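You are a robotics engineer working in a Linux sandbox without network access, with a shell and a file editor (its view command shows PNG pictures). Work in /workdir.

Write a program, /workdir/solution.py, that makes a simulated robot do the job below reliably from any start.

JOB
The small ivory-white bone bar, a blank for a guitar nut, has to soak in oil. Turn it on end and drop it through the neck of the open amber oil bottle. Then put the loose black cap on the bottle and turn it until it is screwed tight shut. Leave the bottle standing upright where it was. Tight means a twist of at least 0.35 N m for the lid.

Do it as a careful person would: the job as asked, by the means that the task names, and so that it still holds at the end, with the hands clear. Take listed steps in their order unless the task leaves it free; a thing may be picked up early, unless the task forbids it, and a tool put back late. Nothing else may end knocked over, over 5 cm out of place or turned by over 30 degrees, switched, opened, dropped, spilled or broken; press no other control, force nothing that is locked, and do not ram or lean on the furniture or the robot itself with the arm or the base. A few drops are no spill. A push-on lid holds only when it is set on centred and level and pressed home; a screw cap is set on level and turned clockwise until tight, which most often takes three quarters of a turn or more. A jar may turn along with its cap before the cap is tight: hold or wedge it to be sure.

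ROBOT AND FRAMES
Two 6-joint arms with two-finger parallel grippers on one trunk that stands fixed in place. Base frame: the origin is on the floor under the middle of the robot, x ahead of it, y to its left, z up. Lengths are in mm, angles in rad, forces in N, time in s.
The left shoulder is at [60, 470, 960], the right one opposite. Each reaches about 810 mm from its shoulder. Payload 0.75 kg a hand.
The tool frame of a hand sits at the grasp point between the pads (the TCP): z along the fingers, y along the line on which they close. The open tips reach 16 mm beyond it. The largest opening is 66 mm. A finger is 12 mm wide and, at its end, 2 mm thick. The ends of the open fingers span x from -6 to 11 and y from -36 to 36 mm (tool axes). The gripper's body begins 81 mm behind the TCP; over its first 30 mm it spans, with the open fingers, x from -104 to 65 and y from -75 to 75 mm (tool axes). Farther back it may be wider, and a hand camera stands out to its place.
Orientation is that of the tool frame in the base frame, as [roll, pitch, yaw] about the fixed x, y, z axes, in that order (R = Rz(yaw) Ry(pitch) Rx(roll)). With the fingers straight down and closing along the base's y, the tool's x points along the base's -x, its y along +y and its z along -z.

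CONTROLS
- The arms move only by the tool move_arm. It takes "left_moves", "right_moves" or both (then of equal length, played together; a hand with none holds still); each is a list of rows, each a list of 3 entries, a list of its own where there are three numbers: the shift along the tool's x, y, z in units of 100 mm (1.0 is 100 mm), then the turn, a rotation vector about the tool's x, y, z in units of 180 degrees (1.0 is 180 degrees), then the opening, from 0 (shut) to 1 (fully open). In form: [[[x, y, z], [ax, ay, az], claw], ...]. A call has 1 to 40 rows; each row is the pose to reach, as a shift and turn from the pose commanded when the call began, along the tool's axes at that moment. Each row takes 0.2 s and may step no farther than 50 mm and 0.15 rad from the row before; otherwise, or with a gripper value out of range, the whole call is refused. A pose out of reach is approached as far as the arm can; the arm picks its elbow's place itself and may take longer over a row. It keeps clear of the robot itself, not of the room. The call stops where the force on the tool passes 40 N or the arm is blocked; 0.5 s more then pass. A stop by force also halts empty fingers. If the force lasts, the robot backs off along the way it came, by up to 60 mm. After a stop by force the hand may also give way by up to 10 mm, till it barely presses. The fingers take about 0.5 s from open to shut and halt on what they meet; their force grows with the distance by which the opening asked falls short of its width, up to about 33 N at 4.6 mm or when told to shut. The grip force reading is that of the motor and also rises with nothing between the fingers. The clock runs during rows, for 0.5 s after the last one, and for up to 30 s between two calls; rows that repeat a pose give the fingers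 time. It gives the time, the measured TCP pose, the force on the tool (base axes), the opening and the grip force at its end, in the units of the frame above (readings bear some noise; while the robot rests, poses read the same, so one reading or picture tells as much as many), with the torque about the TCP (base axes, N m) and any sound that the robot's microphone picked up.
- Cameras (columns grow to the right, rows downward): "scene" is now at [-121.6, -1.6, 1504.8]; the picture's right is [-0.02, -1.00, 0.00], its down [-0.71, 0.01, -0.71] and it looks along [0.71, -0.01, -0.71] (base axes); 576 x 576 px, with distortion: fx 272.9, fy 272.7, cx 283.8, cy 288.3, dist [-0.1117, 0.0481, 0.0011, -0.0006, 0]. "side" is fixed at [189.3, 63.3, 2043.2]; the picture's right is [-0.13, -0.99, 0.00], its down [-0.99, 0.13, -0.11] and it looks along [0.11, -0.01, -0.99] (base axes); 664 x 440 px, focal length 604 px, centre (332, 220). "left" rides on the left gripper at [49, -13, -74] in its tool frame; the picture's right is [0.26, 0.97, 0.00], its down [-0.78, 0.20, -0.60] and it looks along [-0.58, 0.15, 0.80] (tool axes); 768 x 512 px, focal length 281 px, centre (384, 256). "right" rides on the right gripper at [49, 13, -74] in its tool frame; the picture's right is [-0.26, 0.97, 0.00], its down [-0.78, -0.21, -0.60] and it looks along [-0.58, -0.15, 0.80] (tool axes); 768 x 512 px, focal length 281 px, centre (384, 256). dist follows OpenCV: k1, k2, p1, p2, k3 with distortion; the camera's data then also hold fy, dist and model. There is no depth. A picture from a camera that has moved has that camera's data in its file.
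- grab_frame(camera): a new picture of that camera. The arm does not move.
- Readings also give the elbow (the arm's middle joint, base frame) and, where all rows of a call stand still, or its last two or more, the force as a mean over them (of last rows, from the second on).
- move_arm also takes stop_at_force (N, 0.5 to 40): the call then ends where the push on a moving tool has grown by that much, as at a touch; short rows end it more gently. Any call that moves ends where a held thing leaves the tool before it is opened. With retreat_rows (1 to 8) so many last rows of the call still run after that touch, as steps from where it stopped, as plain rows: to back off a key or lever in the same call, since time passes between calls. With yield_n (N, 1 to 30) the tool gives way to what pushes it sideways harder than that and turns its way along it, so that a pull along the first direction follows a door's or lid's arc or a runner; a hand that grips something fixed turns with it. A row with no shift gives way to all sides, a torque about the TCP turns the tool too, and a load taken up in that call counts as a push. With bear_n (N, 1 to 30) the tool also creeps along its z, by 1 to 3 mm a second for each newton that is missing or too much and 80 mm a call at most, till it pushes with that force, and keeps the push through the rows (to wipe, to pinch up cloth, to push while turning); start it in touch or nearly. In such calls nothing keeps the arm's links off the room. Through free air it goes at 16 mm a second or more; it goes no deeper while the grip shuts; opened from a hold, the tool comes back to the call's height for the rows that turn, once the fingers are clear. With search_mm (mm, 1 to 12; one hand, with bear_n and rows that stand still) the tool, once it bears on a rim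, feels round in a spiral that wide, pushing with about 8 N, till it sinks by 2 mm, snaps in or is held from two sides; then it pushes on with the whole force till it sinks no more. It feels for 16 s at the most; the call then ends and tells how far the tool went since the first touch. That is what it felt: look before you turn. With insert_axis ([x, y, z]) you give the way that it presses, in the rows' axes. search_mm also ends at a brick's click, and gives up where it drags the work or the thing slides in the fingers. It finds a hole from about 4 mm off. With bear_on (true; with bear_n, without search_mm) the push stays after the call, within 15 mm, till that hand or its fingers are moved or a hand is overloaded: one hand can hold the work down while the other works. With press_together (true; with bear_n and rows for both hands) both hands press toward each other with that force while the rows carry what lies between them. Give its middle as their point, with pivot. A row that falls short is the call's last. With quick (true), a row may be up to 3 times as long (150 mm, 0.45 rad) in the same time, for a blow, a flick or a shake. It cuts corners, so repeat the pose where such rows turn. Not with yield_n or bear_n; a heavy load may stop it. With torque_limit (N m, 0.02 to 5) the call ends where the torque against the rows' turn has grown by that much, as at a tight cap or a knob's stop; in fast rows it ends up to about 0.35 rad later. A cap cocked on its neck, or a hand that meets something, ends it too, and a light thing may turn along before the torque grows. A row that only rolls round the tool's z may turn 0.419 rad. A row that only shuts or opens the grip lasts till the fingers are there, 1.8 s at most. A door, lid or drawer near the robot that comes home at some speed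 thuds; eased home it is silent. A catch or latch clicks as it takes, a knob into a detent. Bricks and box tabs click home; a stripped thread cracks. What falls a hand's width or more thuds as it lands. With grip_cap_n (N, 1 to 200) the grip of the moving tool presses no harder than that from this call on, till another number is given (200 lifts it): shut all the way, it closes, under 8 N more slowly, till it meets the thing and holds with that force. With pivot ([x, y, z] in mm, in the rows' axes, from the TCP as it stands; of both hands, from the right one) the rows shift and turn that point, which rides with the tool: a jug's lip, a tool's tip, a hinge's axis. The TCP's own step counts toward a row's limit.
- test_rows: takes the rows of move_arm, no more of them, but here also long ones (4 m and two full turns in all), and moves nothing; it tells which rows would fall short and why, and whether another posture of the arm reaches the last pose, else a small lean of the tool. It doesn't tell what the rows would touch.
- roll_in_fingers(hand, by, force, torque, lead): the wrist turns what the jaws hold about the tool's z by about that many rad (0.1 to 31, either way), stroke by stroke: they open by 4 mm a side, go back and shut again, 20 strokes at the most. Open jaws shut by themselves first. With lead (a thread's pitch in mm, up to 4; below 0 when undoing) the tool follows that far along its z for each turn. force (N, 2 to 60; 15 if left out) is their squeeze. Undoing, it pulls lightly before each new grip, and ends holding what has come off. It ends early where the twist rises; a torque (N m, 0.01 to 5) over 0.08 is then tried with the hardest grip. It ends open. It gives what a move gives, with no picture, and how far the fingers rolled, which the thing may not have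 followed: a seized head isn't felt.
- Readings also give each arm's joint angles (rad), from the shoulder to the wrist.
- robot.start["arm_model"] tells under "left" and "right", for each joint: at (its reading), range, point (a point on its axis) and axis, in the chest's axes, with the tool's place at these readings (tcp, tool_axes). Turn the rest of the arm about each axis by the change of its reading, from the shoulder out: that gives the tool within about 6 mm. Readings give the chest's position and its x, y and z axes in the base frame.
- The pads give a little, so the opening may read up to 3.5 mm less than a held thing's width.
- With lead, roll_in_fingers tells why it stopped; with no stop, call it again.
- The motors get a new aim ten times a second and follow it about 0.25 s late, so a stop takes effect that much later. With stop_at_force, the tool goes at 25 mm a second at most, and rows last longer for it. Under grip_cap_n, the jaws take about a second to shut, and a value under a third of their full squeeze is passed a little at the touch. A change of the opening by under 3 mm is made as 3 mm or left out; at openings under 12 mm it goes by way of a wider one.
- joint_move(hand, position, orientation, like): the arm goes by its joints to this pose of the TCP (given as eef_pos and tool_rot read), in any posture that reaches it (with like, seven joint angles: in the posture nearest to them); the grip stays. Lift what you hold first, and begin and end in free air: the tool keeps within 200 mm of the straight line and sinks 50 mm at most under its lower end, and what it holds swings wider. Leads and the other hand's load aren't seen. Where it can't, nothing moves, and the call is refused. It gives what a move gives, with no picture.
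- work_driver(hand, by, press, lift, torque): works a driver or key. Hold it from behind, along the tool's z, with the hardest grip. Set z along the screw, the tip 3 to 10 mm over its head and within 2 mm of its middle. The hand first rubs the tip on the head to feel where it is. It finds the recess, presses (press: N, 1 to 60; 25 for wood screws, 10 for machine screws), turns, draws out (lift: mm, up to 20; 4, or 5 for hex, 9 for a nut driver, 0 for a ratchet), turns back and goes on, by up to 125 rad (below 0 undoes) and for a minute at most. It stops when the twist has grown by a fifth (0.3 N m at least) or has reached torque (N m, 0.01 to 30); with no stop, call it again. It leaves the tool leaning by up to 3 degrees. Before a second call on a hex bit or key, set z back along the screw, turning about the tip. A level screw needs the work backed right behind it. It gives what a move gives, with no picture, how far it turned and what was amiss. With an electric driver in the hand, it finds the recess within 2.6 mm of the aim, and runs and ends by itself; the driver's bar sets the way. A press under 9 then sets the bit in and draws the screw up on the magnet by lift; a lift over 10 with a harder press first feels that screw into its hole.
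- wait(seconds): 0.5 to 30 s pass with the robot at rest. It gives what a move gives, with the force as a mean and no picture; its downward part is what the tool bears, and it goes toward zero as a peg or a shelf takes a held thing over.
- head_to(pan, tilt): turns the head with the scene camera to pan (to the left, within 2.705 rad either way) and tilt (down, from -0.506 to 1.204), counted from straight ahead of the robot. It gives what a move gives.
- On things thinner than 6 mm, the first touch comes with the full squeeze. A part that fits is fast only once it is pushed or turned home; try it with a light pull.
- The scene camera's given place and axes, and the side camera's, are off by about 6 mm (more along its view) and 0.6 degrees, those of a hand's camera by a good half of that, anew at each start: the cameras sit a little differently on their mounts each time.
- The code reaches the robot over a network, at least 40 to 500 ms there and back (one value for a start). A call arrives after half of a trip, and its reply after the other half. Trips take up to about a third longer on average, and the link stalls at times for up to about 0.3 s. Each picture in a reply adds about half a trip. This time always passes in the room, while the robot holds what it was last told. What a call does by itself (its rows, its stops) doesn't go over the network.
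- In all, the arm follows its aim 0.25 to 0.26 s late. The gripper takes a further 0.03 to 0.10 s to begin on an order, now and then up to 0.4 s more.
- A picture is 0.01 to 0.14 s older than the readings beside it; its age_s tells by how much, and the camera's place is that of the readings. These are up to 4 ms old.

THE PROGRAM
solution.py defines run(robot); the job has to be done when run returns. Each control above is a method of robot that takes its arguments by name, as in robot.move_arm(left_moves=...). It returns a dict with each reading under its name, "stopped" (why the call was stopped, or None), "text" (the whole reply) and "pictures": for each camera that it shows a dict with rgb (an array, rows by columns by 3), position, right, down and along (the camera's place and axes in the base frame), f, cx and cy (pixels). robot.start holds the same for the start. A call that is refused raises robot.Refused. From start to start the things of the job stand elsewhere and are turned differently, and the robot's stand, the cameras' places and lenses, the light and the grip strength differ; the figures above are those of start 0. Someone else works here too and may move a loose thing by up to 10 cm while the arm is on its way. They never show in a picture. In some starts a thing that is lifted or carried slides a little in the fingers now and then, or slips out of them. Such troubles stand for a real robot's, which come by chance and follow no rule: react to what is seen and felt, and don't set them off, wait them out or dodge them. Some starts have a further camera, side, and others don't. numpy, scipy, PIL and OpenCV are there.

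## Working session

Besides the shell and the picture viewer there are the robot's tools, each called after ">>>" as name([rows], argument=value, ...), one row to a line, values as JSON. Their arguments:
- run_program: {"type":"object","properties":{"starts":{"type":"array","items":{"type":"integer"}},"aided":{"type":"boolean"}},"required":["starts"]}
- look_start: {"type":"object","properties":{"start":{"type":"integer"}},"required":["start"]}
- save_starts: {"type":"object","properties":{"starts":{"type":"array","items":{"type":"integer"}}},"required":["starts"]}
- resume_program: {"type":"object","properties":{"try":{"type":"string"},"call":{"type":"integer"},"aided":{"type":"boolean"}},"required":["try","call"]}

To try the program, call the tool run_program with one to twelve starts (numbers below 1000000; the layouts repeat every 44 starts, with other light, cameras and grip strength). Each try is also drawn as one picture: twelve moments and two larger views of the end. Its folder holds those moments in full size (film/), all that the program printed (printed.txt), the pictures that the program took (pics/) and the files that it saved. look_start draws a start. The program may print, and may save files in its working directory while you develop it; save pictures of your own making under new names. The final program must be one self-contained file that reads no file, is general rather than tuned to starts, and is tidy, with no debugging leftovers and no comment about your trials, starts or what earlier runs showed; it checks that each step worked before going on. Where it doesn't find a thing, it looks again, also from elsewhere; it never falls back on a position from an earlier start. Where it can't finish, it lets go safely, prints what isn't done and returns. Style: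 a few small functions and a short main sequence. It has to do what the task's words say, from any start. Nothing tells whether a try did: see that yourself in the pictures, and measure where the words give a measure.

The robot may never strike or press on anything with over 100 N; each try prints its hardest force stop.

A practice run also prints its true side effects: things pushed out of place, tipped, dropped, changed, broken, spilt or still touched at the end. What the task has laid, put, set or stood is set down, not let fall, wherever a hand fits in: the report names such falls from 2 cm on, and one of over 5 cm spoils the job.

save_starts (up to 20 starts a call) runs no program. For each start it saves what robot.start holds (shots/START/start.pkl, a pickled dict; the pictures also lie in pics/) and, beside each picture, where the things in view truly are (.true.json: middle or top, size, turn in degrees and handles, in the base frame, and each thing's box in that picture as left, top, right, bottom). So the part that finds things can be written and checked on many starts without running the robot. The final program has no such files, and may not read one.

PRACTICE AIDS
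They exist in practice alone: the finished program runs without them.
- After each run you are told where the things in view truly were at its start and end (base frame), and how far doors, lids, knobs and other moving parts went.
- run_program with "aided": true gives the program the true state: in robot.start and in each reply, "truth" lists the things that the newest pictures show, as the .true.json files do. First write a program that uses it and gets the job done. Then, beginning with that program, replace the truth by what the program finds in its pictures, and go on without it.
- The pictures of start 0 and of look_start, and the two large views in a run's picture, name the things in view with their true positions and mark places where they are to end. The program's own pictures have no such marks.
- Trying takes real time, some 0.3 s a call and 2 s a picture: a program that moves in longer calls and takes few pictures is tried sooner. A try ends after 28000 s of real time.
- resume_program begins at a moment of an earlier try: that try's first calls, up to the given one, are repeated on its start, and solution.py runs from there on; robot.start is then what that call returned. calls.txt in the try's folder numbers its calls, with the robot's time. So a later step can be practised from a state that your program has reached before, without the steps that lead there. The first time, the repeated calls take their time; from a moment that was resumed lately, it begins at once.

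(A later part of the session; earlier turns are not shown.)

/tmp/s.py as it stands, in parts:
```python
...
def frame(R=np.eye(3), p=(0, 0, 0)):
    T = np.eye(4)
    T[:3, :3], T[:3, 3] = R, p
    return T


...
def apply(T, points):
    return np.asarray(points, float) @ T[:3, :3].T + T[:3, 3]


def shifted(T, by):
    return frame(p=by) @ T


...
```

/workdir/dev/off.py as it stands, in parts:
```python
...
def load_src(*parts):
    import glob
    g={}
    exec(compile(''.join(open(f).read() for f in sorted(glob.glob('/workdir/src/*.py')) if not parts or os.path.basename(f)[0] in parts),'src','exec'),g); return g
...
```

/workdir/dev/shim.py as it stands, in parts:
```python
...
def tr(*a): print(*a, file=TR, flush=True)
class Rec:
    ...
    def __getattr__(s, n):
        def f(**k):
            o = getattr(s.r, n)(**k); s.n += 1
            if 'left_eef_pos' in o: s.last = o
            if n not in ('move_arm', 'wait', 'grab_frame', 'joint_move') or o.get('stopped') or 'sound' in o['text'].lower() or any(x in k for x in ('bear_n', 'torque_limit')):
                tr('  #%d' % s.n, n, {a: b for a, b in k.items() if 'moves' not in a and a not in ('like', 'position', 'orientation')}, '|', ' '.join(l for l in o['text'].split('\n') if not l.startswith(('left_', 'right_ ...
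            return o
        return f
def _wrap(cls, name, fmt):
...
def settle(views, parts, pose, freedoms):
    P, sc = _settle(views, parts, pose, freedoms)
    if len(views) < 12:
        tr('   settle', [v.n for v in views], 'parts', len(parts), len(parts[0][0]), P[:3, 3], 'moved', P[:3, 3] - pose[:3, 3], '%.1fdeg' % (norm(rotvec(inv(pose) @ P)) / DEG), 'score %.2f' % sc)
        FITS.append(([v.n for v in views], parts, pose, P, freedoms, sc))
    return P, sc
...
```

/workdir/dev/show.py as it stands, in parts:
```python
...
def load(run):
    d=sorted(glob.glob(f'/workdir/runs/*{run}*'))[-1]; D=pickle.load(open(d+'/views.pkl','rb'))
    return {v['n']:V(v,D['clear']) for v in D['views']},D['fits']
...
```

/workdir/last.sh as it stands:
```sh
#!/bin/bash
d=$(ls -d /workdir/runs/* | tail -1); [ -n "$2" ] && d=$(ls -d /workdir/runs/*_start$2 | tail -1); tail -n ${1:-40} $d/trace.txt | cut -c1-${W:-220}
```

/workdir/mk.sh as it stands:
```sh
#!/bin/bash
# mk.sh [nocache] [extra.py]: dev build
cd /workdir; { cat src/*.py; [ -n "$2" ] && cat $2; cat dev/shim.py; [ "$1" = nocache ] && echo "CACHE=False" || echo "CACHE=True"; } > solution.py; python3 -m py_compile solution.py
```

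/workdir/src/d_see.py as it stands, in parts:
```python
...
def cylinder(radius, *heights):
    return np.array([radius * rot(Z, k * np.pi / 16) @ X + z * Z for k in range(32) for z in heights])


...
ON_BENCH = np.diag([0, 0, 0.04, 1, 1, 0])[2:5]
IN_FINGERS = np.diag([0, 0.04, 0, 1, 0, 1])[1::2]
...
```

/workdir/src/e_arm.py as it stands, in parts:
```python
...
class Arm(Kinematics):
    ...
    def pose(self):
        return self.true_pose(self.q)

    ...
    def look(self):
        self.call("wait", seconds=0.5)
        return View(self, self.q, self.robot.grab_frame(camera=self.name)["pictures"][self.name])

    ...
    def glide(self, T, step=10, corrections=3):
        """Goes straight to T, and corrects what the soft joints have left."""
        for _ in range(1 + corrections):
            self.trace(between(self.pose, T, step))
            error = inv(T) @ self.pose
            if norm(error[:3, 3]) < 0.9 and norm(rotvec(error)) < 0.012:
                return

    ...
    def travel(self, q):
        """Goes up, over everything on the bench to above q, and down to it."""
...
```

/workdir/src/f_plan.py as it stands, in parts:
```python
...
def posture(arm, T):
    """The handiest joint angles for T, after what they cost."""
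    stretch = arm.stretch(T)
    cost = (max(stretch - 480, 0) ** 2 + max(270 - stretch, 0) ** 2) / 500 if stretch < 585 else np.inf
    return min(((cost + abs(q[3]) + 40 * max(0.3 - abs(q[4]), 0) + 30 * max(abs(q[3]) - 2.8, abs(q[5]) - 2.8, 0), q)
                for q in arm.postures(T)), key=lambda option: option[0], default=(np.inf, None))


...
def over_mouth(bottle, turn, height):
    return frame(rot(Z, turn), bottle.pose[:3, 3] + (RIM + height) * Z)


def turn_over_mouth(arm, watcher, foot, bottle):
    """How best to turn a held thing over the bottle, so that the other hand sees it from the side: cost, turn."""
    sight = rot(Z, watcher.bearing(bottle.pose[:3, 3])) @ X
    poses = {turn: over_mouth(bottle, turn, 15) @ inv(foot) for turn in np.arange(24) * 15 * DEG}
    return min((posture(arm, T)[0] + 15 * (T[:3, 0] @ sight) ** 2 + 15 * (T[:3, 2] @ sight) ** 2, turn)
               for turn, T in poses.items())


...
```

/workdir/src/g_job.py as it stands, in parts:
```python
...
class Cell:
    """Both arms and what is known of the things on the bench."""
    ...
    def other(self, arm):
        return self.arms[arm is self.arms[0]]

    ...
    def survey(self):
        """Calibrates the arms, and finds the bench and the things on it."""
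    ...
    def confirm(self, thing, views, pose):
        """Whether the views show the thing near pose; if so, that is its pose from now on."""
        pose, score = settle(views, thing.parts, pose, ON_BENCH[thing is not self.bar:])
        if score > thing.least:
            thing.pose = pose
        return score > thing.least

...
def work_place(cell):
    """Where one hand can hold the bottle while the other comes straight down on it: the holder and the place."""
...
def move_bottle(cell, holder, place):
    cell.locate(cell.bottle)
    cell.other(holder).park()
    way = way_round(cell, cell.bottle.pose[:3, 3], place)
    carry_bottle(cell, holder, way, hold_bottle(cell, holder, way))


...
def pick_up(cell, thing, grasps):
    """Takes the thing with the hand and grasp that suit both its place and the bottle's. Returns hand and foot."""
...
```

```bash
cd /workdir; cat dev/show.py; ./last.sh 60 12; ls runs/012_start12; tail -30 runs/012_start12/calls.txt | cut -c1-150
```

```text
"""show.py run cols size n[:z]... : views with fits (blue start, red fit); n:z crops round the fits/tool"""
from off import *
import cv2,glob
g=load_src('a','b','c','d'); globals().update({k:v for k,v in g.items() if k[0]!='_'})
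class V:
    project=View.project
    def __init__(s,d,clear=None):
        s.__dict__.update(d); s.eye=s.T[:3,3]; s.level=np.log(cv2.GaussianBlur(s.rgb[...,1:].astype(np.float32).mean(2),(0,0),.6)+20)
        s.arm=type('A',(),dict(clear=clear[s.name] if clear else None,name=s.name))
def load(run):
    d=sorted(glob.glob(f'/workdir/runs/*{run}*'))[-1]; D=pickle.load(open(d+'/views.pkl','rb'))
    return {v['n']:V(v,D['clear']) for v in D['views']},D['fits']
if __name__=='__main__':
    views,fits=load(sys.argv[1]); size=int(sys.argv[3]); ims=[]; c=None
    for a in sys.argv[4:]:
        n,*z=a.split(':'); v=views[int(n)]; big=cv2.resize(v.rgb,None,fx=4,fy=4,interpolation=cv2.INTER_CUBIC)
        for ns,parts,P0,P1,F,sc in fits:
            if v.n in ns:
                c=apply(P1,parts[-1][0].mean(0))
                for P,col in ((P0,(0,80,255)),(P1,(255,0,0))):
                    for pts,_ in parts:
                        for u in (v.project(outline(v,apply(P,pts))[0][::2])+.5)*4-.5: cv2.circle(big,tuple(np.clip(u,-1e4,1e4).round().astype(int).tolist()),1 if z else 3,col,-1)
        if z:
            if len(z)>1: c=np.array(eval(z[1]),float) if z[1]!='t' else apply(v.tool,12*Z)
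            u=(v.project(c)+.5)*4; k=float(z[0])*281*4/((c-v.eye)@v.T[:3,2])*2/size
            im=cv2.warpAffine(big,np.array([[k,0,u[0]-k*size/2],[0,k,u[1]-k*size/2]]),(size,size),flags=cv2.WARP_INVERSE_MAP|cv2.INTER_LINEAR)
        else:
            im=np.zeros((size,size,3),np.uint8); im[:size*2//3]=cv2.resize(big,(size,size*2//3),interpolation=cv2.INTER_AREA)
        cv2.putText(im,f'{v.n}{v.name[0]}',(2,14),0,.5,(0,255,0)); ims.append(im)
    sheet(ims,int(sys.argv[2]),'/workdir/pics/m.png')
#30(1) 68s l glide [ 300. -150.  967.] err [-0.8 -1.1  9.9] 1.1deg wd471 F[ 0. -4. 13.]
#31(1) 70s l grip 66.0 -> 49.8 0.1N
#32(1) 72s l glide [276.1 -91.3 988.1] err [ -0.8   1.8 -19.4] 1.2deg wd410 F[  8. -16.  -7.]
#36(4) 83s l travel [ 421.  160. 1116.] q[ 0.7 -0.2  1.9  0.   0.4 -2.7] err [-2.1  2.3  1.8]
   settle [38] parts 1 4 [515.9  77.2 900. ] moved [0.4 1.  0. ] 0.3deg score 0.95
pick bar left cost 9.6 pitch 26
#41(3) 94s l travel [505.  89. 958.] q[ 0.7  0.5  1.2  0.1  0.9 -0.2] err [0.4 0.5 0.9]
#45(4) 99s l glide [504.3  88.9 957. ] err [-1.5  0.9 -1.2] 0.5deg wd529 F[ 12. -10.  -3.]
   settle [47] parts 1 4 [514.5  75.8 900. ] moved [-1.4 -1.3  0. ] 0.0deg score 0.99
#49(2) 103s l glide [503.   87.6 927. ] err [ 0.3 -0.1 -0.4] 0.3deg wd519 F[ 3. -3.  7.]
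#50(1) 105s l glide [503.   87.6 917. ] err [ 0.2 -0.1  0.4] 0.3deg wd516 F[ 3. -2. 10.]
#51(1) 109s l grip 0 -> 3.8 31.1N
#52(1) 110s l glide [504.3  88.9 957. ] err [ 1.   4.5 -7.9] 0.7deg wd529 F[-1. -1. -9.]
#56(4) 124s l travel [ 293. -140. 1087.] q[ 1.3  0.4  1.3 -0.5  0.4 -2.6] err [ 0.5 -0.   0.2]
#60(4) 139s r travel [ 203. -227. 1099.] q[ 1.5 -0.8  2.4 -0.9  0.9 -2.3] err [-1.2 -1.3  1.4]
#64(4) 144s l glide [ 292.8 -139.9 1086.5] err [0.9 0.5 2.1] 0.5deg wd522 F[ 3. -7. -4.]
   settle [66] parts 3 96 [ 303.  -153.9  900. ] moved [ 3.8 -2.8  0. ] 0.0deg score 0.65
   settle [66] parts 1 8 [ 300.3 -150.9 1083.1] moved [ 1.3 -2.2 -0.3] 4.7deg score 0.77
   settle [66] parts 1 8 [ 300.6 -151.3 1083.3] moved [ 1.5 -2.6 -0.1] 27.8deg score 0.75
   settle [66] parts 1 8 [ 300.4 -151.  1083.1] moved [ 1.3 -2.3 -0.2] 21.1deg score 0.76
#68(2) 149s l glide [ 295.5 -140.9 1075.8] err [-0.  -0.1 -0.1] 0.3deg wd533 F[-6. 22. -6.]
   settle [70] parts 3 96 [ 303.1 -153.9  900. ] moved [0.1 0.  0. ] 0.0deg score 0.64
   settle [70] parts 1 8 [ 300.8 -150.4 1072. ] moved [ 0.2 -0.4  2.5] 0.6deg score 0.77
   settle [70] parts 1 8 [ 300.7 -150.2 1062.3] moved [ 0.1 -0.3 -7.2] 26.0deg score 0.69
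   settle [70] parts 1 8 [ 300.8 -150.4 1072.1] moved [ 0.2 -0.4  2.5] 26.5deg score 0.77
#72(2) 154s l glide [ 295.4 -140.5 1069.2] err [ 0.3 -0.1  0.3] 0.4deg wd528 F[  7. -26.   2.]
#73(1) 155s l glide [ 295.4 -140.5 1050.2] err [1.8 1.2 2.2] 0.6deg wd520 F[ 1. -4.  7.]
#76(1) 160s l grip 25 -> 24.6 0.1N
#79(1) 164s l glide [ 295.4 -140.5 1085.2] err [-0.8  1.  -4.3] 0.3deg wd534 F[  0.   1. -10.]
#80(1) 167s l grip 66.0 -> 65.8 0.1N
#84(4) 180s l travel [ 292.  473. 1156.] q[ 0.  -0.3  1.6  0.   1.9  0. ] err [ 0.2  0.3 -1.1]
#90(6) 204s r travel [ 365. -157. 1114.] q[ 0.8 -0.3  2.   0.1  0.3  2.7] err [-1.   0.5  0.6]
   settle [92] parts 1 64 [453.2 -70.1 900. ] moved [ 0.3 -1.1  0. ] 0.0deg score 0.98
pick cap right cost 3.7 pitch 24
#95(3) 215s r travel [454. -72. 961.] q[0.8 0.4 1.3 0.1 0.9 0. ] err [ 2.1 -0.2  1.1]
#99(4) 219s r glide [451.9 -71.4 960.1] err [-0.7 -0.6  1.8] 0.4deg wd511 F[-1. -1. -9.]
   settle [101] parts 1 64 [452.8 -69.  900. ] moved [-0.4  1.1  0. ] 0.0deg score 0.98
#103(2) 224s r glide [451.5 -70.3 930.1] err [0.1 0.3 0.2] 0.2deg wd502 F[1. 0. 5.]
#104(1) 226s r glide [451.5 -70.3 920.1] err [-0.4 -0.3 -0.2] 0.2deg wd499 F[3. 2. 9.]
#105(1) 230s r grip 0 -> 26.4 30.3N
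#106(1) 232s r glide [451.9 -71.4 960.1] err [-0.6 -2.2 -7.3] 0.9deg wd511 F[ 0.  0. -9.]
#109(3) 238s r travel [ 300. -157. 1070.] q[ 1.  -0.1  1.7 -0.3  1.2  0.9] err [-1.7 -2.9  2.5]
#113(4) 252s l travel [ 256.  -42. 1098.] q[ 1.2  0.1  1.7 -0.   0.3 -2.7] err [-2.8 -1.2  0.5]
#117(4) 257s r glide [ 301.4 -154.4 1067.7] err [1.5 0.4 0.2] 0.2deg wd444 F[5. 9. 0.]
   settle [119] parts 3 96 [ 305.  -154.1  900. ] moved [ 1.9 -0.2  0. ] 0.0deg score 0.39
   settle [119] parts 1 64 [ 308.4 -152.6 1057.1] moved [0.8 0.2 0.2] 7.2deg score 0.59
   settle [119] parts 1 64 [ 308.4 -152.5 1057. ] moved [0.9 0.2 0.1] 23.1deg score 0.58
   settle [119] parts 1 64 [ 308.1 -152.6 1056.9] moved [0.6 0.1 0. ] 17.2deg score 0.57
#123(4) 264s r glide [ 301.2 -155.2 1054.7] err [-0.3 -0.8 -0.4] 0.3deg wd416 F[-3. -9. -5.]
   settle [125] parts 3 96 [ 305.2 -154.3  900. ] moved [ 0.2 -0.2  0. ] 0.0deg score 0.43
   settle [125] parts 1 64 [ 306.8 -154.4 1042.7] moved [-0.1 -0.  -1.4] 9.7deg score 0.54
   settle [125] parts 1 64 [ 306.7 -154.4 1044.2] moved [-0.3 -0.1  0.1] 19.1deg score 0.52
   settle [125] parts 1 64 [ 306.8 -154.4 1043.9] moved [-0.1 -0.  -0.2] 25.6deg score 0.53
#129(4) 271s r glide [ 303.5 -154.8 1053. ] err [ 0.6  0.1 -2.2] 0.2deg wd442 F[ 7. 12.  4.]
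#130(1) 272s r glide [ 303.5 -154.8 1045. ] err [0.3 0.2 2.3] 0.6deg wd437 F[ 7. 13.  8.]
#133(1) 276s r glide [ 303.5 -154.8 1041. ] err [1.5 0.8 6.1] 1.2deg wd435 F[ 5.  9. 19.]
#136(1) 280s r glide [ 303.5 -154.8 1037. ] err [2.  1.6 9.9] 1.8deg wd432 F[-2.  1. 22.]
#139(1) 285s r glide [ 303.5 -154.8 1033. ] err [2.5 1.3 4.3] 1.3deg wd430 F[ 1.  2. 26.]
#142(1) 290s r grip 66.0 -> 65.9 0.0N
#145(1) 294s r glide [ 303.5 -154.8 1069. ] err [ -0.1   0.7 -15.7] 2.7deg wd452 F[ 2.  1. -8.]
calls.txt
film
film.png
pics
printed.txt
solution.py
trace.txt
views.pkl
120 260.4 s move_arm
121 261.5 s move_arm
122 262.6 s move_arm
123 263.7 s move_arm
124 265.1 s wait
125 265.5 s grab_frame
126 267.5 s move_arm
127 268.6 s move_arm
128 269.7 s move_arm
129 270.9 s move_arm
130 272.4 s move_arm
131 273.8 s wait
132 274.2 s grab_frame
133 276.1 s move_arm
134 277.6 s wait
135 278.0 s grab_frame
136 280.3 s move_arm
137 281.7 s wait
138 282.1 s grab_frame
139 284.8 s move_arm
140 286.2 s wait
141 286.6 s grab_frame
142 290.2 s move_arm
143 291.7 s wait
144 292.1 s grab_frame
145 294.4 s move_arm
146 295.8 s wait
147 296.3 s grab_frame
148 297.9 s wait
149 298.3 s grab_frame
```

```bash
cd /workdir; python3 dev/show.py 012_start12 4 340 66:45 70:45 119:45 125:45 "132:45:(305,-154,1035)" "135:45:(305,-154,1035)" "138:45:(305,-154,1035)" "141:45:(305,-154,1035)" "144:45:(305,-154,1035)" "147:45:(305,-154,1035)" 119 147
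```

```text
(no output)
```

View /workdir/pics/m.png

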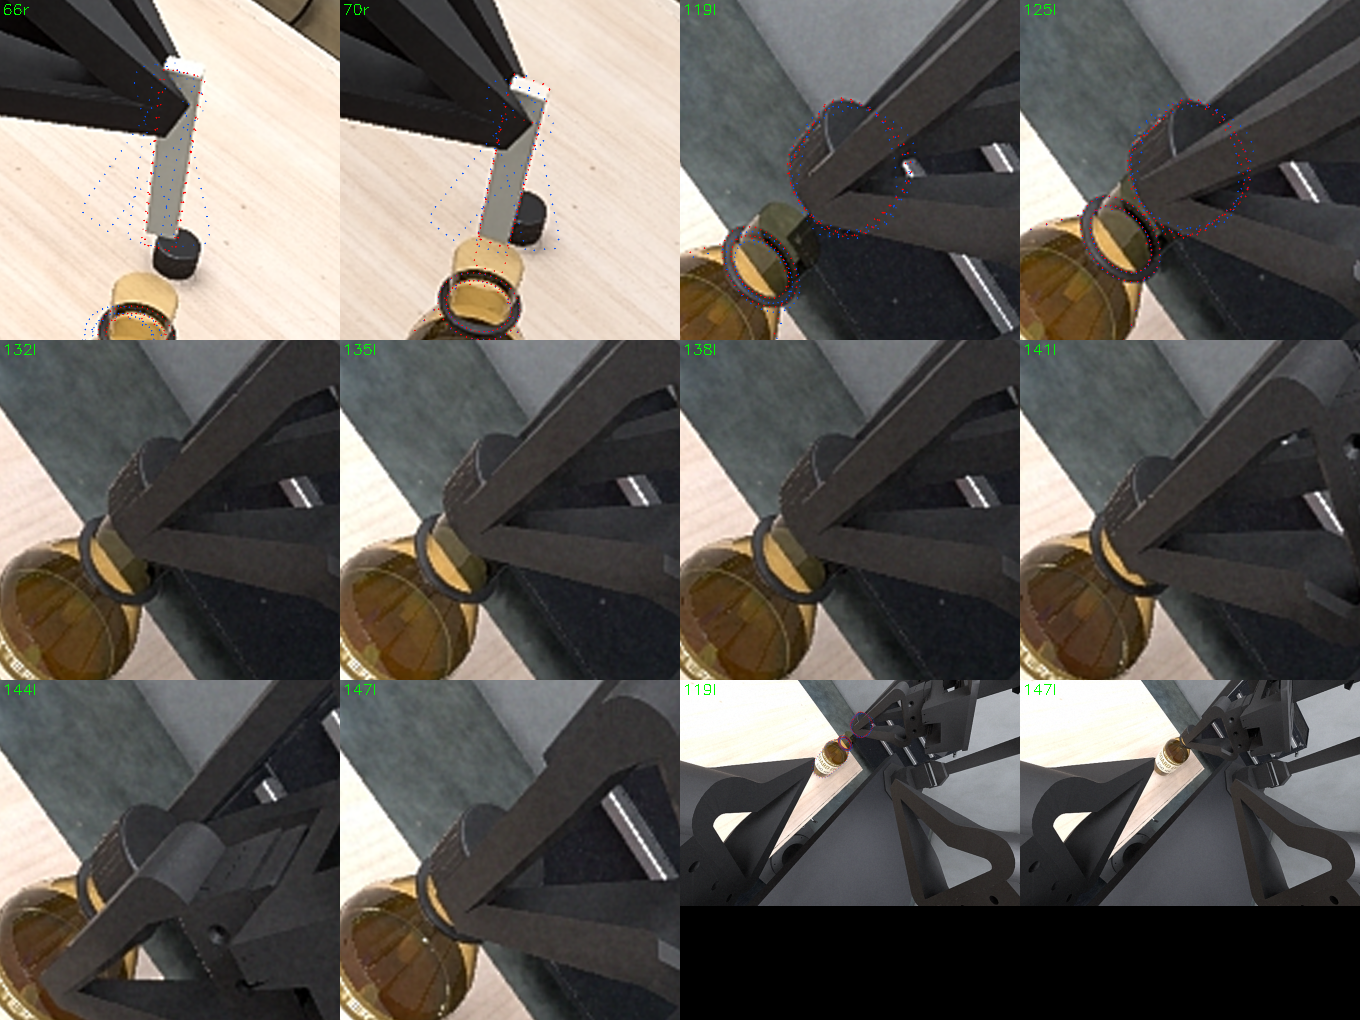

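```bash
cd /workdir; cat shots/12/pics/000_scene.true.json 2>/dev/null | head -c 1500 || ls shots/12; ls shots/12 shots/12/*; cat dev/off.py; cat t5.py; python3 - <<'E'
import sys; sys.path.insert(0,'dev')
from off import *
g=load_src('a','b')
s=pickle.load(open('shots/12/start.pkl','rb'))
k=g['Kinematics'](s,'left'); print(k.links,k.limits)
E
```

```text
{"time_s": 0.0, "things": [{"name": "bone nut blank", "centre": [523.0, 75.0, 904.0], "size": [44.0, 5.0, 9.0], "yaw": -46.0, "tilt": 0, "foot_top_z": [900.0, 909.0], "box": [238, 248, 248, 256]}, {"name": "fretboard oil bottle", "centre": [567.0, 154.0, 964.0], "size": [48.0, 48.0, 128.0], "yaw": -129.0, "tilt": 0, "foot_top_z": [900.0, 1028.0], "box": [210, 217, 228, 251]}, {"name": "fret spacing card", "centre": [399.0, 348.0, 902.0], "size": [127.0, 76.0, 0.0], "yaw": -152.0, "tilt": 0, "foot_top_z": [902.0, 903.0], "box": [141, 267, 174, 303]}, {"name": "lid", "centre": [460.0, -70.0, 908.0], "size": [28.0, 28.0, 16.0], "yaw": -90.0, "tilt": 0, "foot_top_z": [900.0, 916.0], "box": [281, 257, 290, 267]}]}shots/12/start.pkl

shots/12:
pics
start.pkl

shots/12/pics:
000_left.json
000_left.png
000_left.true.json
000_right.json
000_right.png
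000_right.true.json
000_scene.json
000_scene.png
000_scene.true.json
000_side.json
000_side.png
000_side.true.json
import pickle, sys, time, os, numpy as np
np.set_printoptions(precision=1,suppress=True,linewidth=200)
def load_src(*parts):
    import glob
    g={}
    exec(compile(''.join(open(f).read() for f in sorted(glob.glob('/workdir/src/*.py')) if not parts or os.path.basename(f)[0] in parts),'src','exec'),g); return g
def load_views(g,d):
    L=pickle.load(open(d+'/log.pkl','rb')); st=L[0][2]
    arms={h:g['Kinematics'](st,h) for h in ('left','right')}; V=[]
    for n,k,o in L:
        if 'left_eef_pos' in o: last=o
        if n=='grab_frame' and k['camera'] in arms:
            h=k['camera']; q=np.array(last[h+'_joint angles'])[g['JOINTS']]; v=g['View'](arms[h],q,o['pictures'][h]); v.last=last; V.append(v)
    return arms,V,L
def calibrated(g,d):
    arms,V,L=load_views(g,d)
    if not os.path.exists(d+'/cal.pkl'):
        spots,n=g['calibrate'](list(arms.values()),V[:22]); print(d,n,len(spots),g['calibrate'].med); pickle.dump((g['calibrate'].x.reshape(2,-1),spots),open(d+'/cal.pkl','wb'))
    xs,calibrated.spots=pickle.load(open(d+'/cal.pkl','rb'))
    for a,x in zip(arms.values(),xs):
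        a.set_errors(x)
        if any(v.arm is a for v in V): a.clear=g['shrunk'](np.any([v.pale for v in V[:22] if v.arm is a],0),2)
    for v in V: v.update()
    return arms,V,L
def truth(start):
    import json,glob
    out={}
    for f in glob.glob(f'/workdir/shots/{start%44}/pics/*.true.json'):
        for t in json.load(open(f))['things']: out[t['name']]=t
    return {k:np.r_[out[n]['centre'],out[n]['yaw']] for k,n in (('bar','bone nut blank'),('bottle','fretboard oil bottle'),('cap','lid')) if n in out}
def sheet(ims,cols,path):
    import cv2
    ims=list(ims); ims+=[ims[0]*0]*(-len(ims)%cols)
    cv2.imwrite(path,np.vstack([np.hstack(ims[i:i+cols]) for i in range(0,len(ims),cols)]).clip(0,255).astype(np.uint8)[...,::-1])
def crop(v,p,r,size=160):
    import cv2
    c=v.project(np.array(p,float)); k=r*281/max(1,(p-v.eye)@v.T[:3,2])*2/size
    return cv2.warpAffine(v.rgb,np.array([[k,0,c[0]-k*size/2],[0,k,c[1]-k*size/2]]),(size,size),flags=cv2.WARP_INVERSE_MAP|cv2.INTER_CUBIC)
import sys; sys.path.insert(0,'dev')
from off import *
g=load_src(); globals().update({k:v for k,v in g.items() if k[0]!='_'})
class R: pass
caps={}
for s in range(44):
    r=R(); r.start=pickle.load(open(f'shots/{s}/start.pkl','rb')); c=Cell(r); T=truth(s)
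    cap=T['cap'][:2] if 'cap' in T else (540,-80) if s==28 else (460,-70)
    c.bottle.pose=frame(p=np.r_[T['bottle'][:2],900]); c.cap.pose=frame(p=np.r_[cap,900]); c.bar.pose=frame(rot(Z,T['bar'][3]*DEG),np.r_[T['bar'][:2],900])
    ys=(cap[1]-210,cap[1]+350) if cap[0]<500 else (-430,cap[1]+210)
    c.bench=bench_map(box((252,748),ys)); t=time.time()
    try:
        h,p=work_place(c); out=f'{s} {h.name[0]} {p[:2]}'
        c.bottle.pose=frame(p=p)
        for th,gr in ((c.bar,bar_grasps),(c.cap,cap_grasps)):
            balls=c.balls(but=th); opts=[]; turns={}
            for arm in c.arms:
                for cost,G,foot in gr(th,arm):
                    k=cost+effort(arm,G,balls)
                    if k<np.inf:
                        key=arm.name,round(foot[2,2],2); turns[key]=turns.get(key) or turn_over_mouth(arm,c.other(arm),foot,c.bottle)
                        opts.append((k+turns[key][0],arm,G,cost,turns[key][0]))
            k,arm,G,c0,c1=cheapest(opts,th.name); sk=np.degrees(np.arcsin(abs(G[:3,1]@th.pose[:3,0]))) if th is c.bar else 0
            out+=f' {th.name} {arm.name[0]} {k:.0f}/{c1:.0f} p{np.degrees(np.arccos(-G[2,2])):.0f} s{sk:.0f} wd{arm.stretch(G):.0f}'; th.pose=None
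        print(out.replace('.',''),end=' | ' if s%2==0 else '\n')
    except Failed as e: print(s,e)
print(time.time()-t)
(np.float64(305.89359261024083), np.float64(299.99503329221966), np.float64(199.70410611702505)) [[-3.1  3.1]
 [-1.8  1.2]
 [ 0.   3.1]
 [-3.1  3.1]
 [-1.8  2.2]
 [-3.1  3.1]]
```

```bash
cd /workdir; python3 - <<'E'
s=open('dev/shim.py').read()
s=s.replace("""            if 'left_eef_pos' in o: s.last = o
""","""            if 'left_eef_pos' in o: s.last = o
            if n == 'grab_frame' and o.get('truth'):
                t = o['truth']; t = t['things'] if isinstance(t, dict) else t
                tr('   truth #%d' % s.n, *['%s %s y%s t%s' % (x['name'].split()[-1], x['centre'], x['yaw'], x['tilt']) for x in t if 'card' not in x['name']])
""")
open('dev/shim.py','w').write(s)
E
cat > x1.py <<'E'

def run(robot):
    cell = Cell(robot)
    cell.survey()
    holder, place = work_place(cell)
    move_bottle(cell, holder, place)
    arm, foot = pick_up(cell, cell.cap, cap_grasps)
    arm.look()
    bottle = cell.bottle
    turn = turn_over_mouth(arm, cell.other(arm), foot, bottle)[1]
    arm.travel(posture(arm, over_mouth(bottle, turn, 50) @ inv(foot))[1])
    for h in (50, 25, 10):
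        arm.glide(over_mouth(bottle, turn, h) @ inv(foot))
        v = arm.look()
        cell.confirm(bottle, [v], bottle.pose)
        pivot = frame(p=12 * Z)
        settle([v], [(apply(inv(pivot) @ foot, cylinder(14, 0, 16)), -0.4)], arm.pose @ pivot, IN_FINGERS)
    at = over_mouth(bottle, turn, 0) @ inv(foot)
    for d in [(0, 0), (1, 0), (2, 0), (3, 0), (-1, 0), (-2, 0), (-3, 0), (0, 1), (0, 2), (0, 3), (0, -1), (0, -2), (0, -3)]:
        arm.glide(shifted(at, np.r_[d, 3]), 4)
        arm.glide(shifted(at, np.r_[d, -8]), 2, corrections=0)
        tr('PECK', d, arm.pose[:3, 3] - at[:3, 3])
        arm.glide(shifted(at, np.r_[d, 15]), 4, corrections=1)
        v = arm.look(); settle([v], bottle.parts, bottle.pose, ON_BENCH[1:])
E
./mk.sh c x1.py
```

```text
(no output)
```

>>> run_program(starts=[12], aided=true)

```text
start 12: the program crashed; ended at 21 s after 7 calls; force stops 0; side effects: none; picture: runs/013_start12/film.png
truly, at the start (base frame, mm): bone nut blank middle [523.0, 75.0, 904.0], turned -46.0 degrees; fretboard oil bottle middle [567.0, 154.0, 964.0], turned -129.0 degrees; fret spacing card middle [399.0, 348.0, 902.0], turned -152.0 degrees; lid middle [460.0, -70.0, 908.0], turned -90.0 degrees
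truly, at the end (base frame, mm): bone nut blank middle [523.0, 75.0, 904.0], turned -46.0 degrees; fretboard oil bottle middle [567.0, 154.0, 964.0], turned -129.0 degrees; outer handscrew handle middle [577.0, 345.0, 926.0], turned to -0.0 degrees (shut 0.0, open 360.0); fret spacing card middle [399.0, 348.0, 902.0], turned -152.0 degrees; blue masking tape roll middle [551.0, 422.0, 971.0], turned -90.0 degrees; handscrew jaw middle [569.0, 426.0, 925.0], turned to -0.0 degrees (shut -12.0, open 38.0); wooden handscrew clamp middle [533.0, 464.0, 925.0], turned -153.0 degrees; blue pencil middle [446.0, 457.0, 906.0], turned -162.0 degrees; lid middle [460.0, -70.0, 908.0], turned -90.0 degrees; inner handscrew handle middle [495.0, 507.0, 927.0], turned to -0.0 degrees (shut 0.0, open 360.0); mahogany offcut middle [310.0, 538.0, 933.0], turned -135.0 degrees; spiral notepad middle [491.0, 565.0, 905.0], turned -156.0 degrees; blue bar clamp middle [240.0, 140.0, 734.0], turned -90.0 degrees; blue bar clamp pad middle [241.0, 54.0, 747.0], slid to -0.0 (shut 0.0, open 25.0)
truly, parts that move: inner handscrew handle turns from 0 (shut) to 360 (open) degrees: -0 at the start, -0 to -0 on the way, -0 at the end; handscrew jaw turns from -12 (shut) to 38 (open) degrees: -0 at the start, -0 to -0 on the way, -0 at the end; outer handscrew handle turns from 0 (shut) to 360 (open) degrees: -0 at the start, -0 to -0 on the way, -0 at the end; blue bar clamp pad slides from 0 (shut) to 25 (open) mm: -0 at the start, -0 to -0 on the way, -0 at the end
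Traceback (most recent call last):
  File "solution.py", line 890, in run
    try: _run(Rec(robot))
         ~~~~^^^^^^^^^^^^
  File "solution.py", line 807, in run
    move_bottle(cell, holder, place)
    ~~~~~~~~~~~^^^^^^^^^^^^^^^^^^^^^
  File "solution.py", line 709, in move_bottle
    cell.locate(cell.bottle)
    ~~~~~~~~~~~^^^^^^^^^^^^^
  File "solution.py", line 643, in locate
    if self.confirm(thing, [arm.look()], thing.pose):
                            ~~~~~~~~^^
  File "solution.py", line 865, in _l
    v = _look(s); v.n = s.robot.n; v.tool = s.pose; VIEWS.append(v); return v
  File "solution.py", line 415, in look
    return View(self, self.q, self.robot.grab_frame(camera=self.name)["pictures"][self.name])
                              ~~~~~~~~~~~~~~~~~~~~~^^^^^^^^^^^^^^^^^^
  File "solution.py", line 841, in f
    tr('   truth #%d' % s.n, *['%s %s y%s t%s' % (x['name'].split()[-1], x['centre'], x['yaw'], x['tilt']) for x in t if 'card' not in x['name']])
                                                                                      ~^^^^^^^
KeyError: 'yaw'
```

```bash
cd /workdir; ./last.sh 130 | grep -v "glide" | cut -c1-170
```

```text
#2(2) 6s l travel [ 300.  471. 1158.] q[ 0.  -0.3  1.6  0.   1.9  0. ] err [ 0.   0.7 -0.1]
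bottle [559.5 155.4 900. ]
bar [515.4  76.2 900. ]
cap [452.8 -69.  900. ]
#5(3) 19s l travel [ 467.  213. 1097.] q[ 0.6 -0.1  1.8  0.   0.6 -2.7] err [-3.   1.5 -0.4]
```

```bash
cd /workdir; sed -i "s/x\['yaw'\], x\['tilt'\]) for x in t if 'card' not in x\['name'\]/x.get('yaw'), x.get('tilt')) for x in t if x['name'] in ('lid', 'bone nut blank', 'fretboard oil bottle')/" dev/shim.py; ./mk.sh c x1.py
```

```text
(no output)
```

>>> run_program(starts=[12], aided=true)

```text
start 12: the program ran to its end; ended at 295 s after 181 calls; force stops 0; side effects: oil bottle was pushed out of place; oil bottle/cap is still touched; picture: runs/014_start12/film.png
truly, at the start (base frame, mm): bone nut blank middle [523.0, 75.0, 904.0], turned -46.0 degrees; fretboard oil bottle middle [567.0, 154.0, 964.0], turned -129.0 degrees; fret spacing card middle [399.0, 348.0, 902.0], turned -152.0 degrees; lid middle [460.0, -70.0, 908.0], turned -90.0 degrees
truly, at the end (base frame, mm): bone nut blank middle [523.0, 75.0, 904.0], turned -46.0 degrees; fretboard oil bottle middle [308.0, -154.0, 990.0], turned -165.0 degrees; lid middle [307.0, -154.0, 1053.0], turned -115.0 degrees; mahogany offcut middle [310.0, 538.0, 933.0], turned -135.0 degrees; blue pencil middle [446.0, 457.0, 906.0], turned -162.0 degrees; fret spacing card middle [399.0, 348.0, 902.0], turned -152.0 degrees; inner handscrew handle middle [495.0, 507.0, 927.0], turned to -0.0 degrees (shut 0.0, open 360.0); blue masking tape roll middle [551.0, 422.0, 971.0], turned -90.0 degrees; wooden handscrew clamp middle [533.0, 464.0, 925.0], turned -153.0 degrees; spiral notepad middle [491.0, 565.0, 905.0], turned -156.0 degrees; blue bar clamp handle middle [241.0, -42.0, 747.0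], turned to -0.0 degrees (shut 0.0, open 360.0); loose ebony fretboard middle [481.0, 652.0, 912.0], turned -177.0 degrees; handscrew jaw middle [569.0, 426.0, 925.0], turned to -0.0 degrees (shut -12.0, open 38.0); green bench mat middle [466.0, 667.0, 901.0], turned -90.0 degrees; blue bar clamp jaw middle [240.0, 15.0, 734.0], slid to 0.0 (shut 0.0, open 420.0); outer handscrew handle middle [577.0, 345.0, 926.0], turned to -0.0 degrees (shut 0.0, open 360.0)
truly, parts that move: inner handscrew handle turns from 0 (shut) to 360 (open) degrees: -0 at the start, -0 to -0 on the way, -0 at the end; handscrew jaw turns from -12 (shut) to 38 (open) degrees: -0 at the start, -0 to -0 on the way, -0 at the end; outer handscrew handle turns from 0 (shut) to 360 (open) degrees: -0 at the start, -0 to -0 on the way, -0 at the end; blue bar clamp pad slides from 0 (shut) to 25 (open) mm: -0 at the start, -0 to -0 on the way, -0 at the end; blue bar clamp jaw slides from 0 (shut) to 420 (open) mm: 0 at the start, 0 to 0 on the way, 0 at the end; blue bar clamp handle turns from 0 (shut) to 360 (open) degrees: -0 at the start, -0 to -0 on the way, -0 at the end
```

```bash
cd /workdir; ./last.sh 130 | grep -v "glide" | cut -c1-170
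```

```text
#2(2) 6s l travel [ 299.  472. 1158.] q[ 0.  -0.3  1.6  0.   1.9  0. ] err [-1.   1.4 -0.1]
bottle [559.5 155.4 900. ]
bar [515.4  76.2 900. ]
cap [452.8 -69.  900. ]
#5(3) 18s l travel [ 469.  213. 1097.] q[ 0.6 -0.1  1.8  0.   0.6 -2.7] err [-1.6  0.9 -0.4]
   truth #7 blank [523.0, 75.0, 904.0] y-46.0 t0 bottle [567.0, 154.0, 964.0] y-129.0 t0 lid [460.0, -70.0, 908.0] y-90.0 t0
   settle [7] parts 3 96 [558.5 156.3 900. ] moved [-1.   0.9  0. ] 0.0deg score 0.53
#11(4) 32s l travel [502. 192. 980.] q[ 0.6  0.2  2.2  0.  -0.7 -0.1] err [-2.1  1.4 -0.6]
   truth #17 blank [523.0, 75.0, 904.0] y-46.0 t0 bottle [567.0, 154.0, 964.0] y-129.0 t0 lid [460.0, -70.0, 908.0] y-90.0 t0
   settle [17] parts 3 96 [555.1 155.9 900. ] moved [-3.4 -0.4  0. ] 0.0deg score 0.44
#22(1) 48s l grip 0 -> 44.6 30.6N
carry [2.2 0.4 0.3] 44.6
carry [-2.9  0.9  1.1] 44.6
carry [-1.6  0.4 -1.8] 44.6
#31(1) 69s l grip 66.0 -> 65.9 0.2N
#36(4) 81s l travel [ 290.  475. 1158.] q[ 0.  -0.3  1.6  0.   1.9  0. ] err [-1.8  1.7  0.5]
#38(2) 88s r travel [ 366. -159. 1118.] q[ 0.8 -0.3  2.   0.1  0.3  2.7] err [ 0.  -1.4  4.2]
   truth #40 blank [523.0, 75.0, 904.0] y-46.0 t0 bottle [308.0, -151.0, 964.0] y-166.0 t0 lid [460.0, -70.0, 908.0] y-90.0 t0
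   settle [40] parts 1 64 [453.  -69.9 900. ] moved [ 0.1 -0.9  0. ] 0.0deg score 0.98
pick cap right cost 3.7 pitch 24
#43(3) 99s r travel [452. -70. 962.] q[0.8 0.4 1.3 0.1 0.9 0. ] err [0.4 1.2 1.6]
   truth #49 blank [523.0, 75.0, 904.0] y-46.0 t0 bottle [308.0, -151.0, 964.0] y-166.0 t0 lid [460.0, -70.0, 908.0] y-90.0 t0
   settle [49] parts 1 64 [452.7 -68.8 900. ] moved [-0.2  1.2  0. ] 0.0deg score 0.98
#53(1) 113s r grip 0 -> 26.2 29.6N
   truth #56 blank [523.0, 75.0, 904.0] y-46.0 t0 bottle [308.0, -151.0, 964.0] y-166.0 t0 lid [461.0, -75.0, 941.0] y-90.0 t1
#58(2) 122s r travel [ 300. -152. 1099.] q[ 1.1 -0.1  1.6 -0.3  1.3  0.9] err [ 1.3 -0.6  1.5]
   truth #64 blank [523.0, 75.0, 904.0] y-46.0 t0 bottle [308.0, -151.0, 964.0] y-166.0 t0 lid [307.0, -150.0, 1088.0] y-115.0 t2
   settle [64] parts 3 96 [ 304.9 -150.2  900. ] moved [4.1 1.  0. ] 0.0deg score 0.27
   settle [64] parts 1 64 [ 302.8 -148.  1089.1] moved [-1.1 -0.3  0.7] 4.9deg score 0.74
   truth #70 blank [523.0, 75.0, 904.0] y-46.0 t0 bottle [308.0, -151.0, 964.0] y-166.0 t0 lid [307.0, -153.0, 1062.0] y-116.0 t1
   settle [70] parts 3 96 [ 301.5 -150.4  900. ] moved [0.7 0.8 0. ] 0.0deg score 0.34
   settle [70] parts 1 64 [ 302.9 -150.9 1063.2] moved [-0.3 -0.1 -0. ] 1.6deg score 0.79
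   truth #74 blank [523.0, 75.0, 904.0] y-46.0 t0 bottle [308.0, -151.0, 964.0] y-166.0 t0 lid [308.0, -152.0, 1045.0] y-116.0 t1
   settle [74] parts 3 96 [ 301.6 -150.6  900. ] moved [ 0.1 -0.2  0. ] 0.0deg score 0.36
   settle [74] parts 1 64 [ 303.1 -150.5 1045.8] moved [-1.8 -0.5 -0.5] 25.8deg score 0.60
PECK (0, 0) [ 1.1 -0.3 -8.2]
   truth #80 blank [523.0, 75.0, 904.0] y-46.0 t0 bottle [309.0, -152.0, 989.0] y-166.0 t1 lid [308.0, -152.0, 1051.0] y-116.0 t1
   settle [80] parts 3 96 [ 304.8 -151.9  900. ] moved [ 3.2 -1.3  0. ] 0.0deg score 0.16
PECK (1, 0) [ 1.5  0.3 -8.5]
   truth #87 blank [523.0, 75.0, 904.0] y-46.0 t0 bottle [310.0, -151.0, 990.0] y-166.0 t1 lid [309.0, -151.0, 1052.0] y-116.0 t1
   settle [87] parts 3 96 [ 305.7 -150.9  900. ] moved [ 4.1 -0.3  0. ] 0.0deg score 0.16
PECK (2, 0) [ 2.8  0.9 -4.9]
   truth #96 blank [523.0, 75.0, 904.0] y-46.0 t0 bottle [309.0, -151.0, 989.0] y-165.0 t1 lid [309.0, -151.0, 1051.0] y-115.0 t1
   settle [96] parts 3 96 [ 305.  -150.6  900. ] moved [ 3.3 -0.   0. ] 0.0deg score 0.15
PECK (3, 0) [ 3.1 -0.  -8.8]
   truth #103 blank [523.0, 75.0, 904.0] y-46.0 t0 bottle [312.0, -150.0, 989.0] y-165.0 t1 lid [311.0, -151.0, 1052.0] y-115.0 t1
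   settle [103] parts 3 96 [ 308.4 -149.7  900. ] moved [6.8 0.9 0. ] 0.0deg score 0.16
PECK (-1, 0) [-1.9  0.4 -7.1]
   truth #112 blank [523.0, 75.0, 904.0] y-46.0 t0 bottle [308.0, -151.0, 989.0] y-166.0 t1 lid [307.0, -152.0, 1052.0] y-115.0 t1
   settle [112] parts 3 96 [ 304.2 -150.9  900. ] moved [ 2.6 -0.3  0. ] 0.0deg score 0.16
PECK (-2, 0) [-1.8  2.  -4.7]
   truth #121 blank [523.0, 75.0, 904.0] y-46.0 t0 bottle [308.0, -152.0, 987.0] y-166.0 t1 lid [306.0, -152.0, 1050.0] y-116.0 t1
   settle [121] parts 3 96 [ 301.9 -151.6  900. ] moved [ 0.3 -1.   0. ] 0.0deg score 0.17
PECK (-3, 0) [-3.6  0.5 -6.4]
   truth #128 blank [523.0, 75.0, 904.0] y-46.0 t0 bottle [305.0, -152.0, 990.0] y-166.0 t1 lid [304.0, -152.0, 1052.0] y-115.0 t1
   settle [128] parts 3 96 [ 302.5 -151.   900. ] moved [ 0.9 -0.4  0. ] 0.0deg score 0.15
PECK (0, 1) [-0.1  2.3 -6.9]
   truth #137 blank [523.0, 75.0, 904.0] y-46.0 t0 bottle [310.0, -151.0, 990.0] y-165.0 t1 lid [308.0, -151.0, 1052.0] y-115.0 t1
   settle [137] parts 3 96 [ 306.5 -150.2  900. ] moved [4.9 0.4 0. ] 0.0deg score 0.16
PECK (0, 2) [ 0.2  2.9 -6.7]
   truth #146 blank [523.0, 75.0, 904.0] y-46.0 t0 bottle [308.0, -149.0, 990.0] y-166.0 t1 lid [308.0, -149.0, 1053.0] y-115.0 t1
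   settle [146] parts 3 96 [ 305.7 -148.1  900. ] moved [4.  2.5 0. ] 0.0deg score 0.15
PECK (0, 3) [ 1.1  3.  -6.8]
   truth #155 blank [523.0, 75.0, 904.0] y-46.0 t0 bottle [310.0, -149.0, 990.0] y-166.0 t1 lid [308.0, -149.0, 1053.0] y-115.0 t1
   settle [155] parts 3 96 [ 306.7 -148.5  900. ] moved [5.1 2.1 0. ] 0.0deg score 0.13
PECK (0, -1) [-0.1 -0.7 -4.9]
   truth #164 blank [523.0, 75.0, 904.0] y-46.0 t0 bottle [309.0, -152.0, 989.0] y-166.0 t1 lid [308.0, -152.0, 1051.0] y-115.0 t1
   settle [164] parts 3 96 [ 305.2 -151.3  900. ] moved [ 3.6 -0.8  0. ] 0.0deg score 0.15
PECK (0, -2) [ 1.  -1.8 -4.4]
   truth #172 blank [523.0, 75.0, 904.0] y-46.0 t0 bottle [309.0, -154.0, 989.0] y-165.0 t1 lid [308.0, -154.0, 1052.0] y-115.0 t1
   settle [172] parts 3 96 [ 305.9 -153.5  900. ] moved [ 4.3 -2.9  0. ] 0.0deg score 0.14
PECK (0, -3) [ 1.3 -1.1 -4.8]
   truth #181 blank [523.0, 75.0, 904.0] y-46.0 t0 bottle [308.0, -154.0, 990.0] y-165.0 t1 lid [307.0, -154.0, 1052.0] y-115.0 t1
   settle [181] parts 3 96 [ 305.5 -153.5  900. ] moved [ 3.9 -2.9  0. ] 0.0deg score 0.14
```

```bash
cd /workdir; python3 dev/show.py 014_start12 3 450 56 64 70 "64:50:(302,-150,1040)" "70:50:(302,-150,1030)" "74:50:(302,-150,1030)" 
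```

```text
(no output)
```

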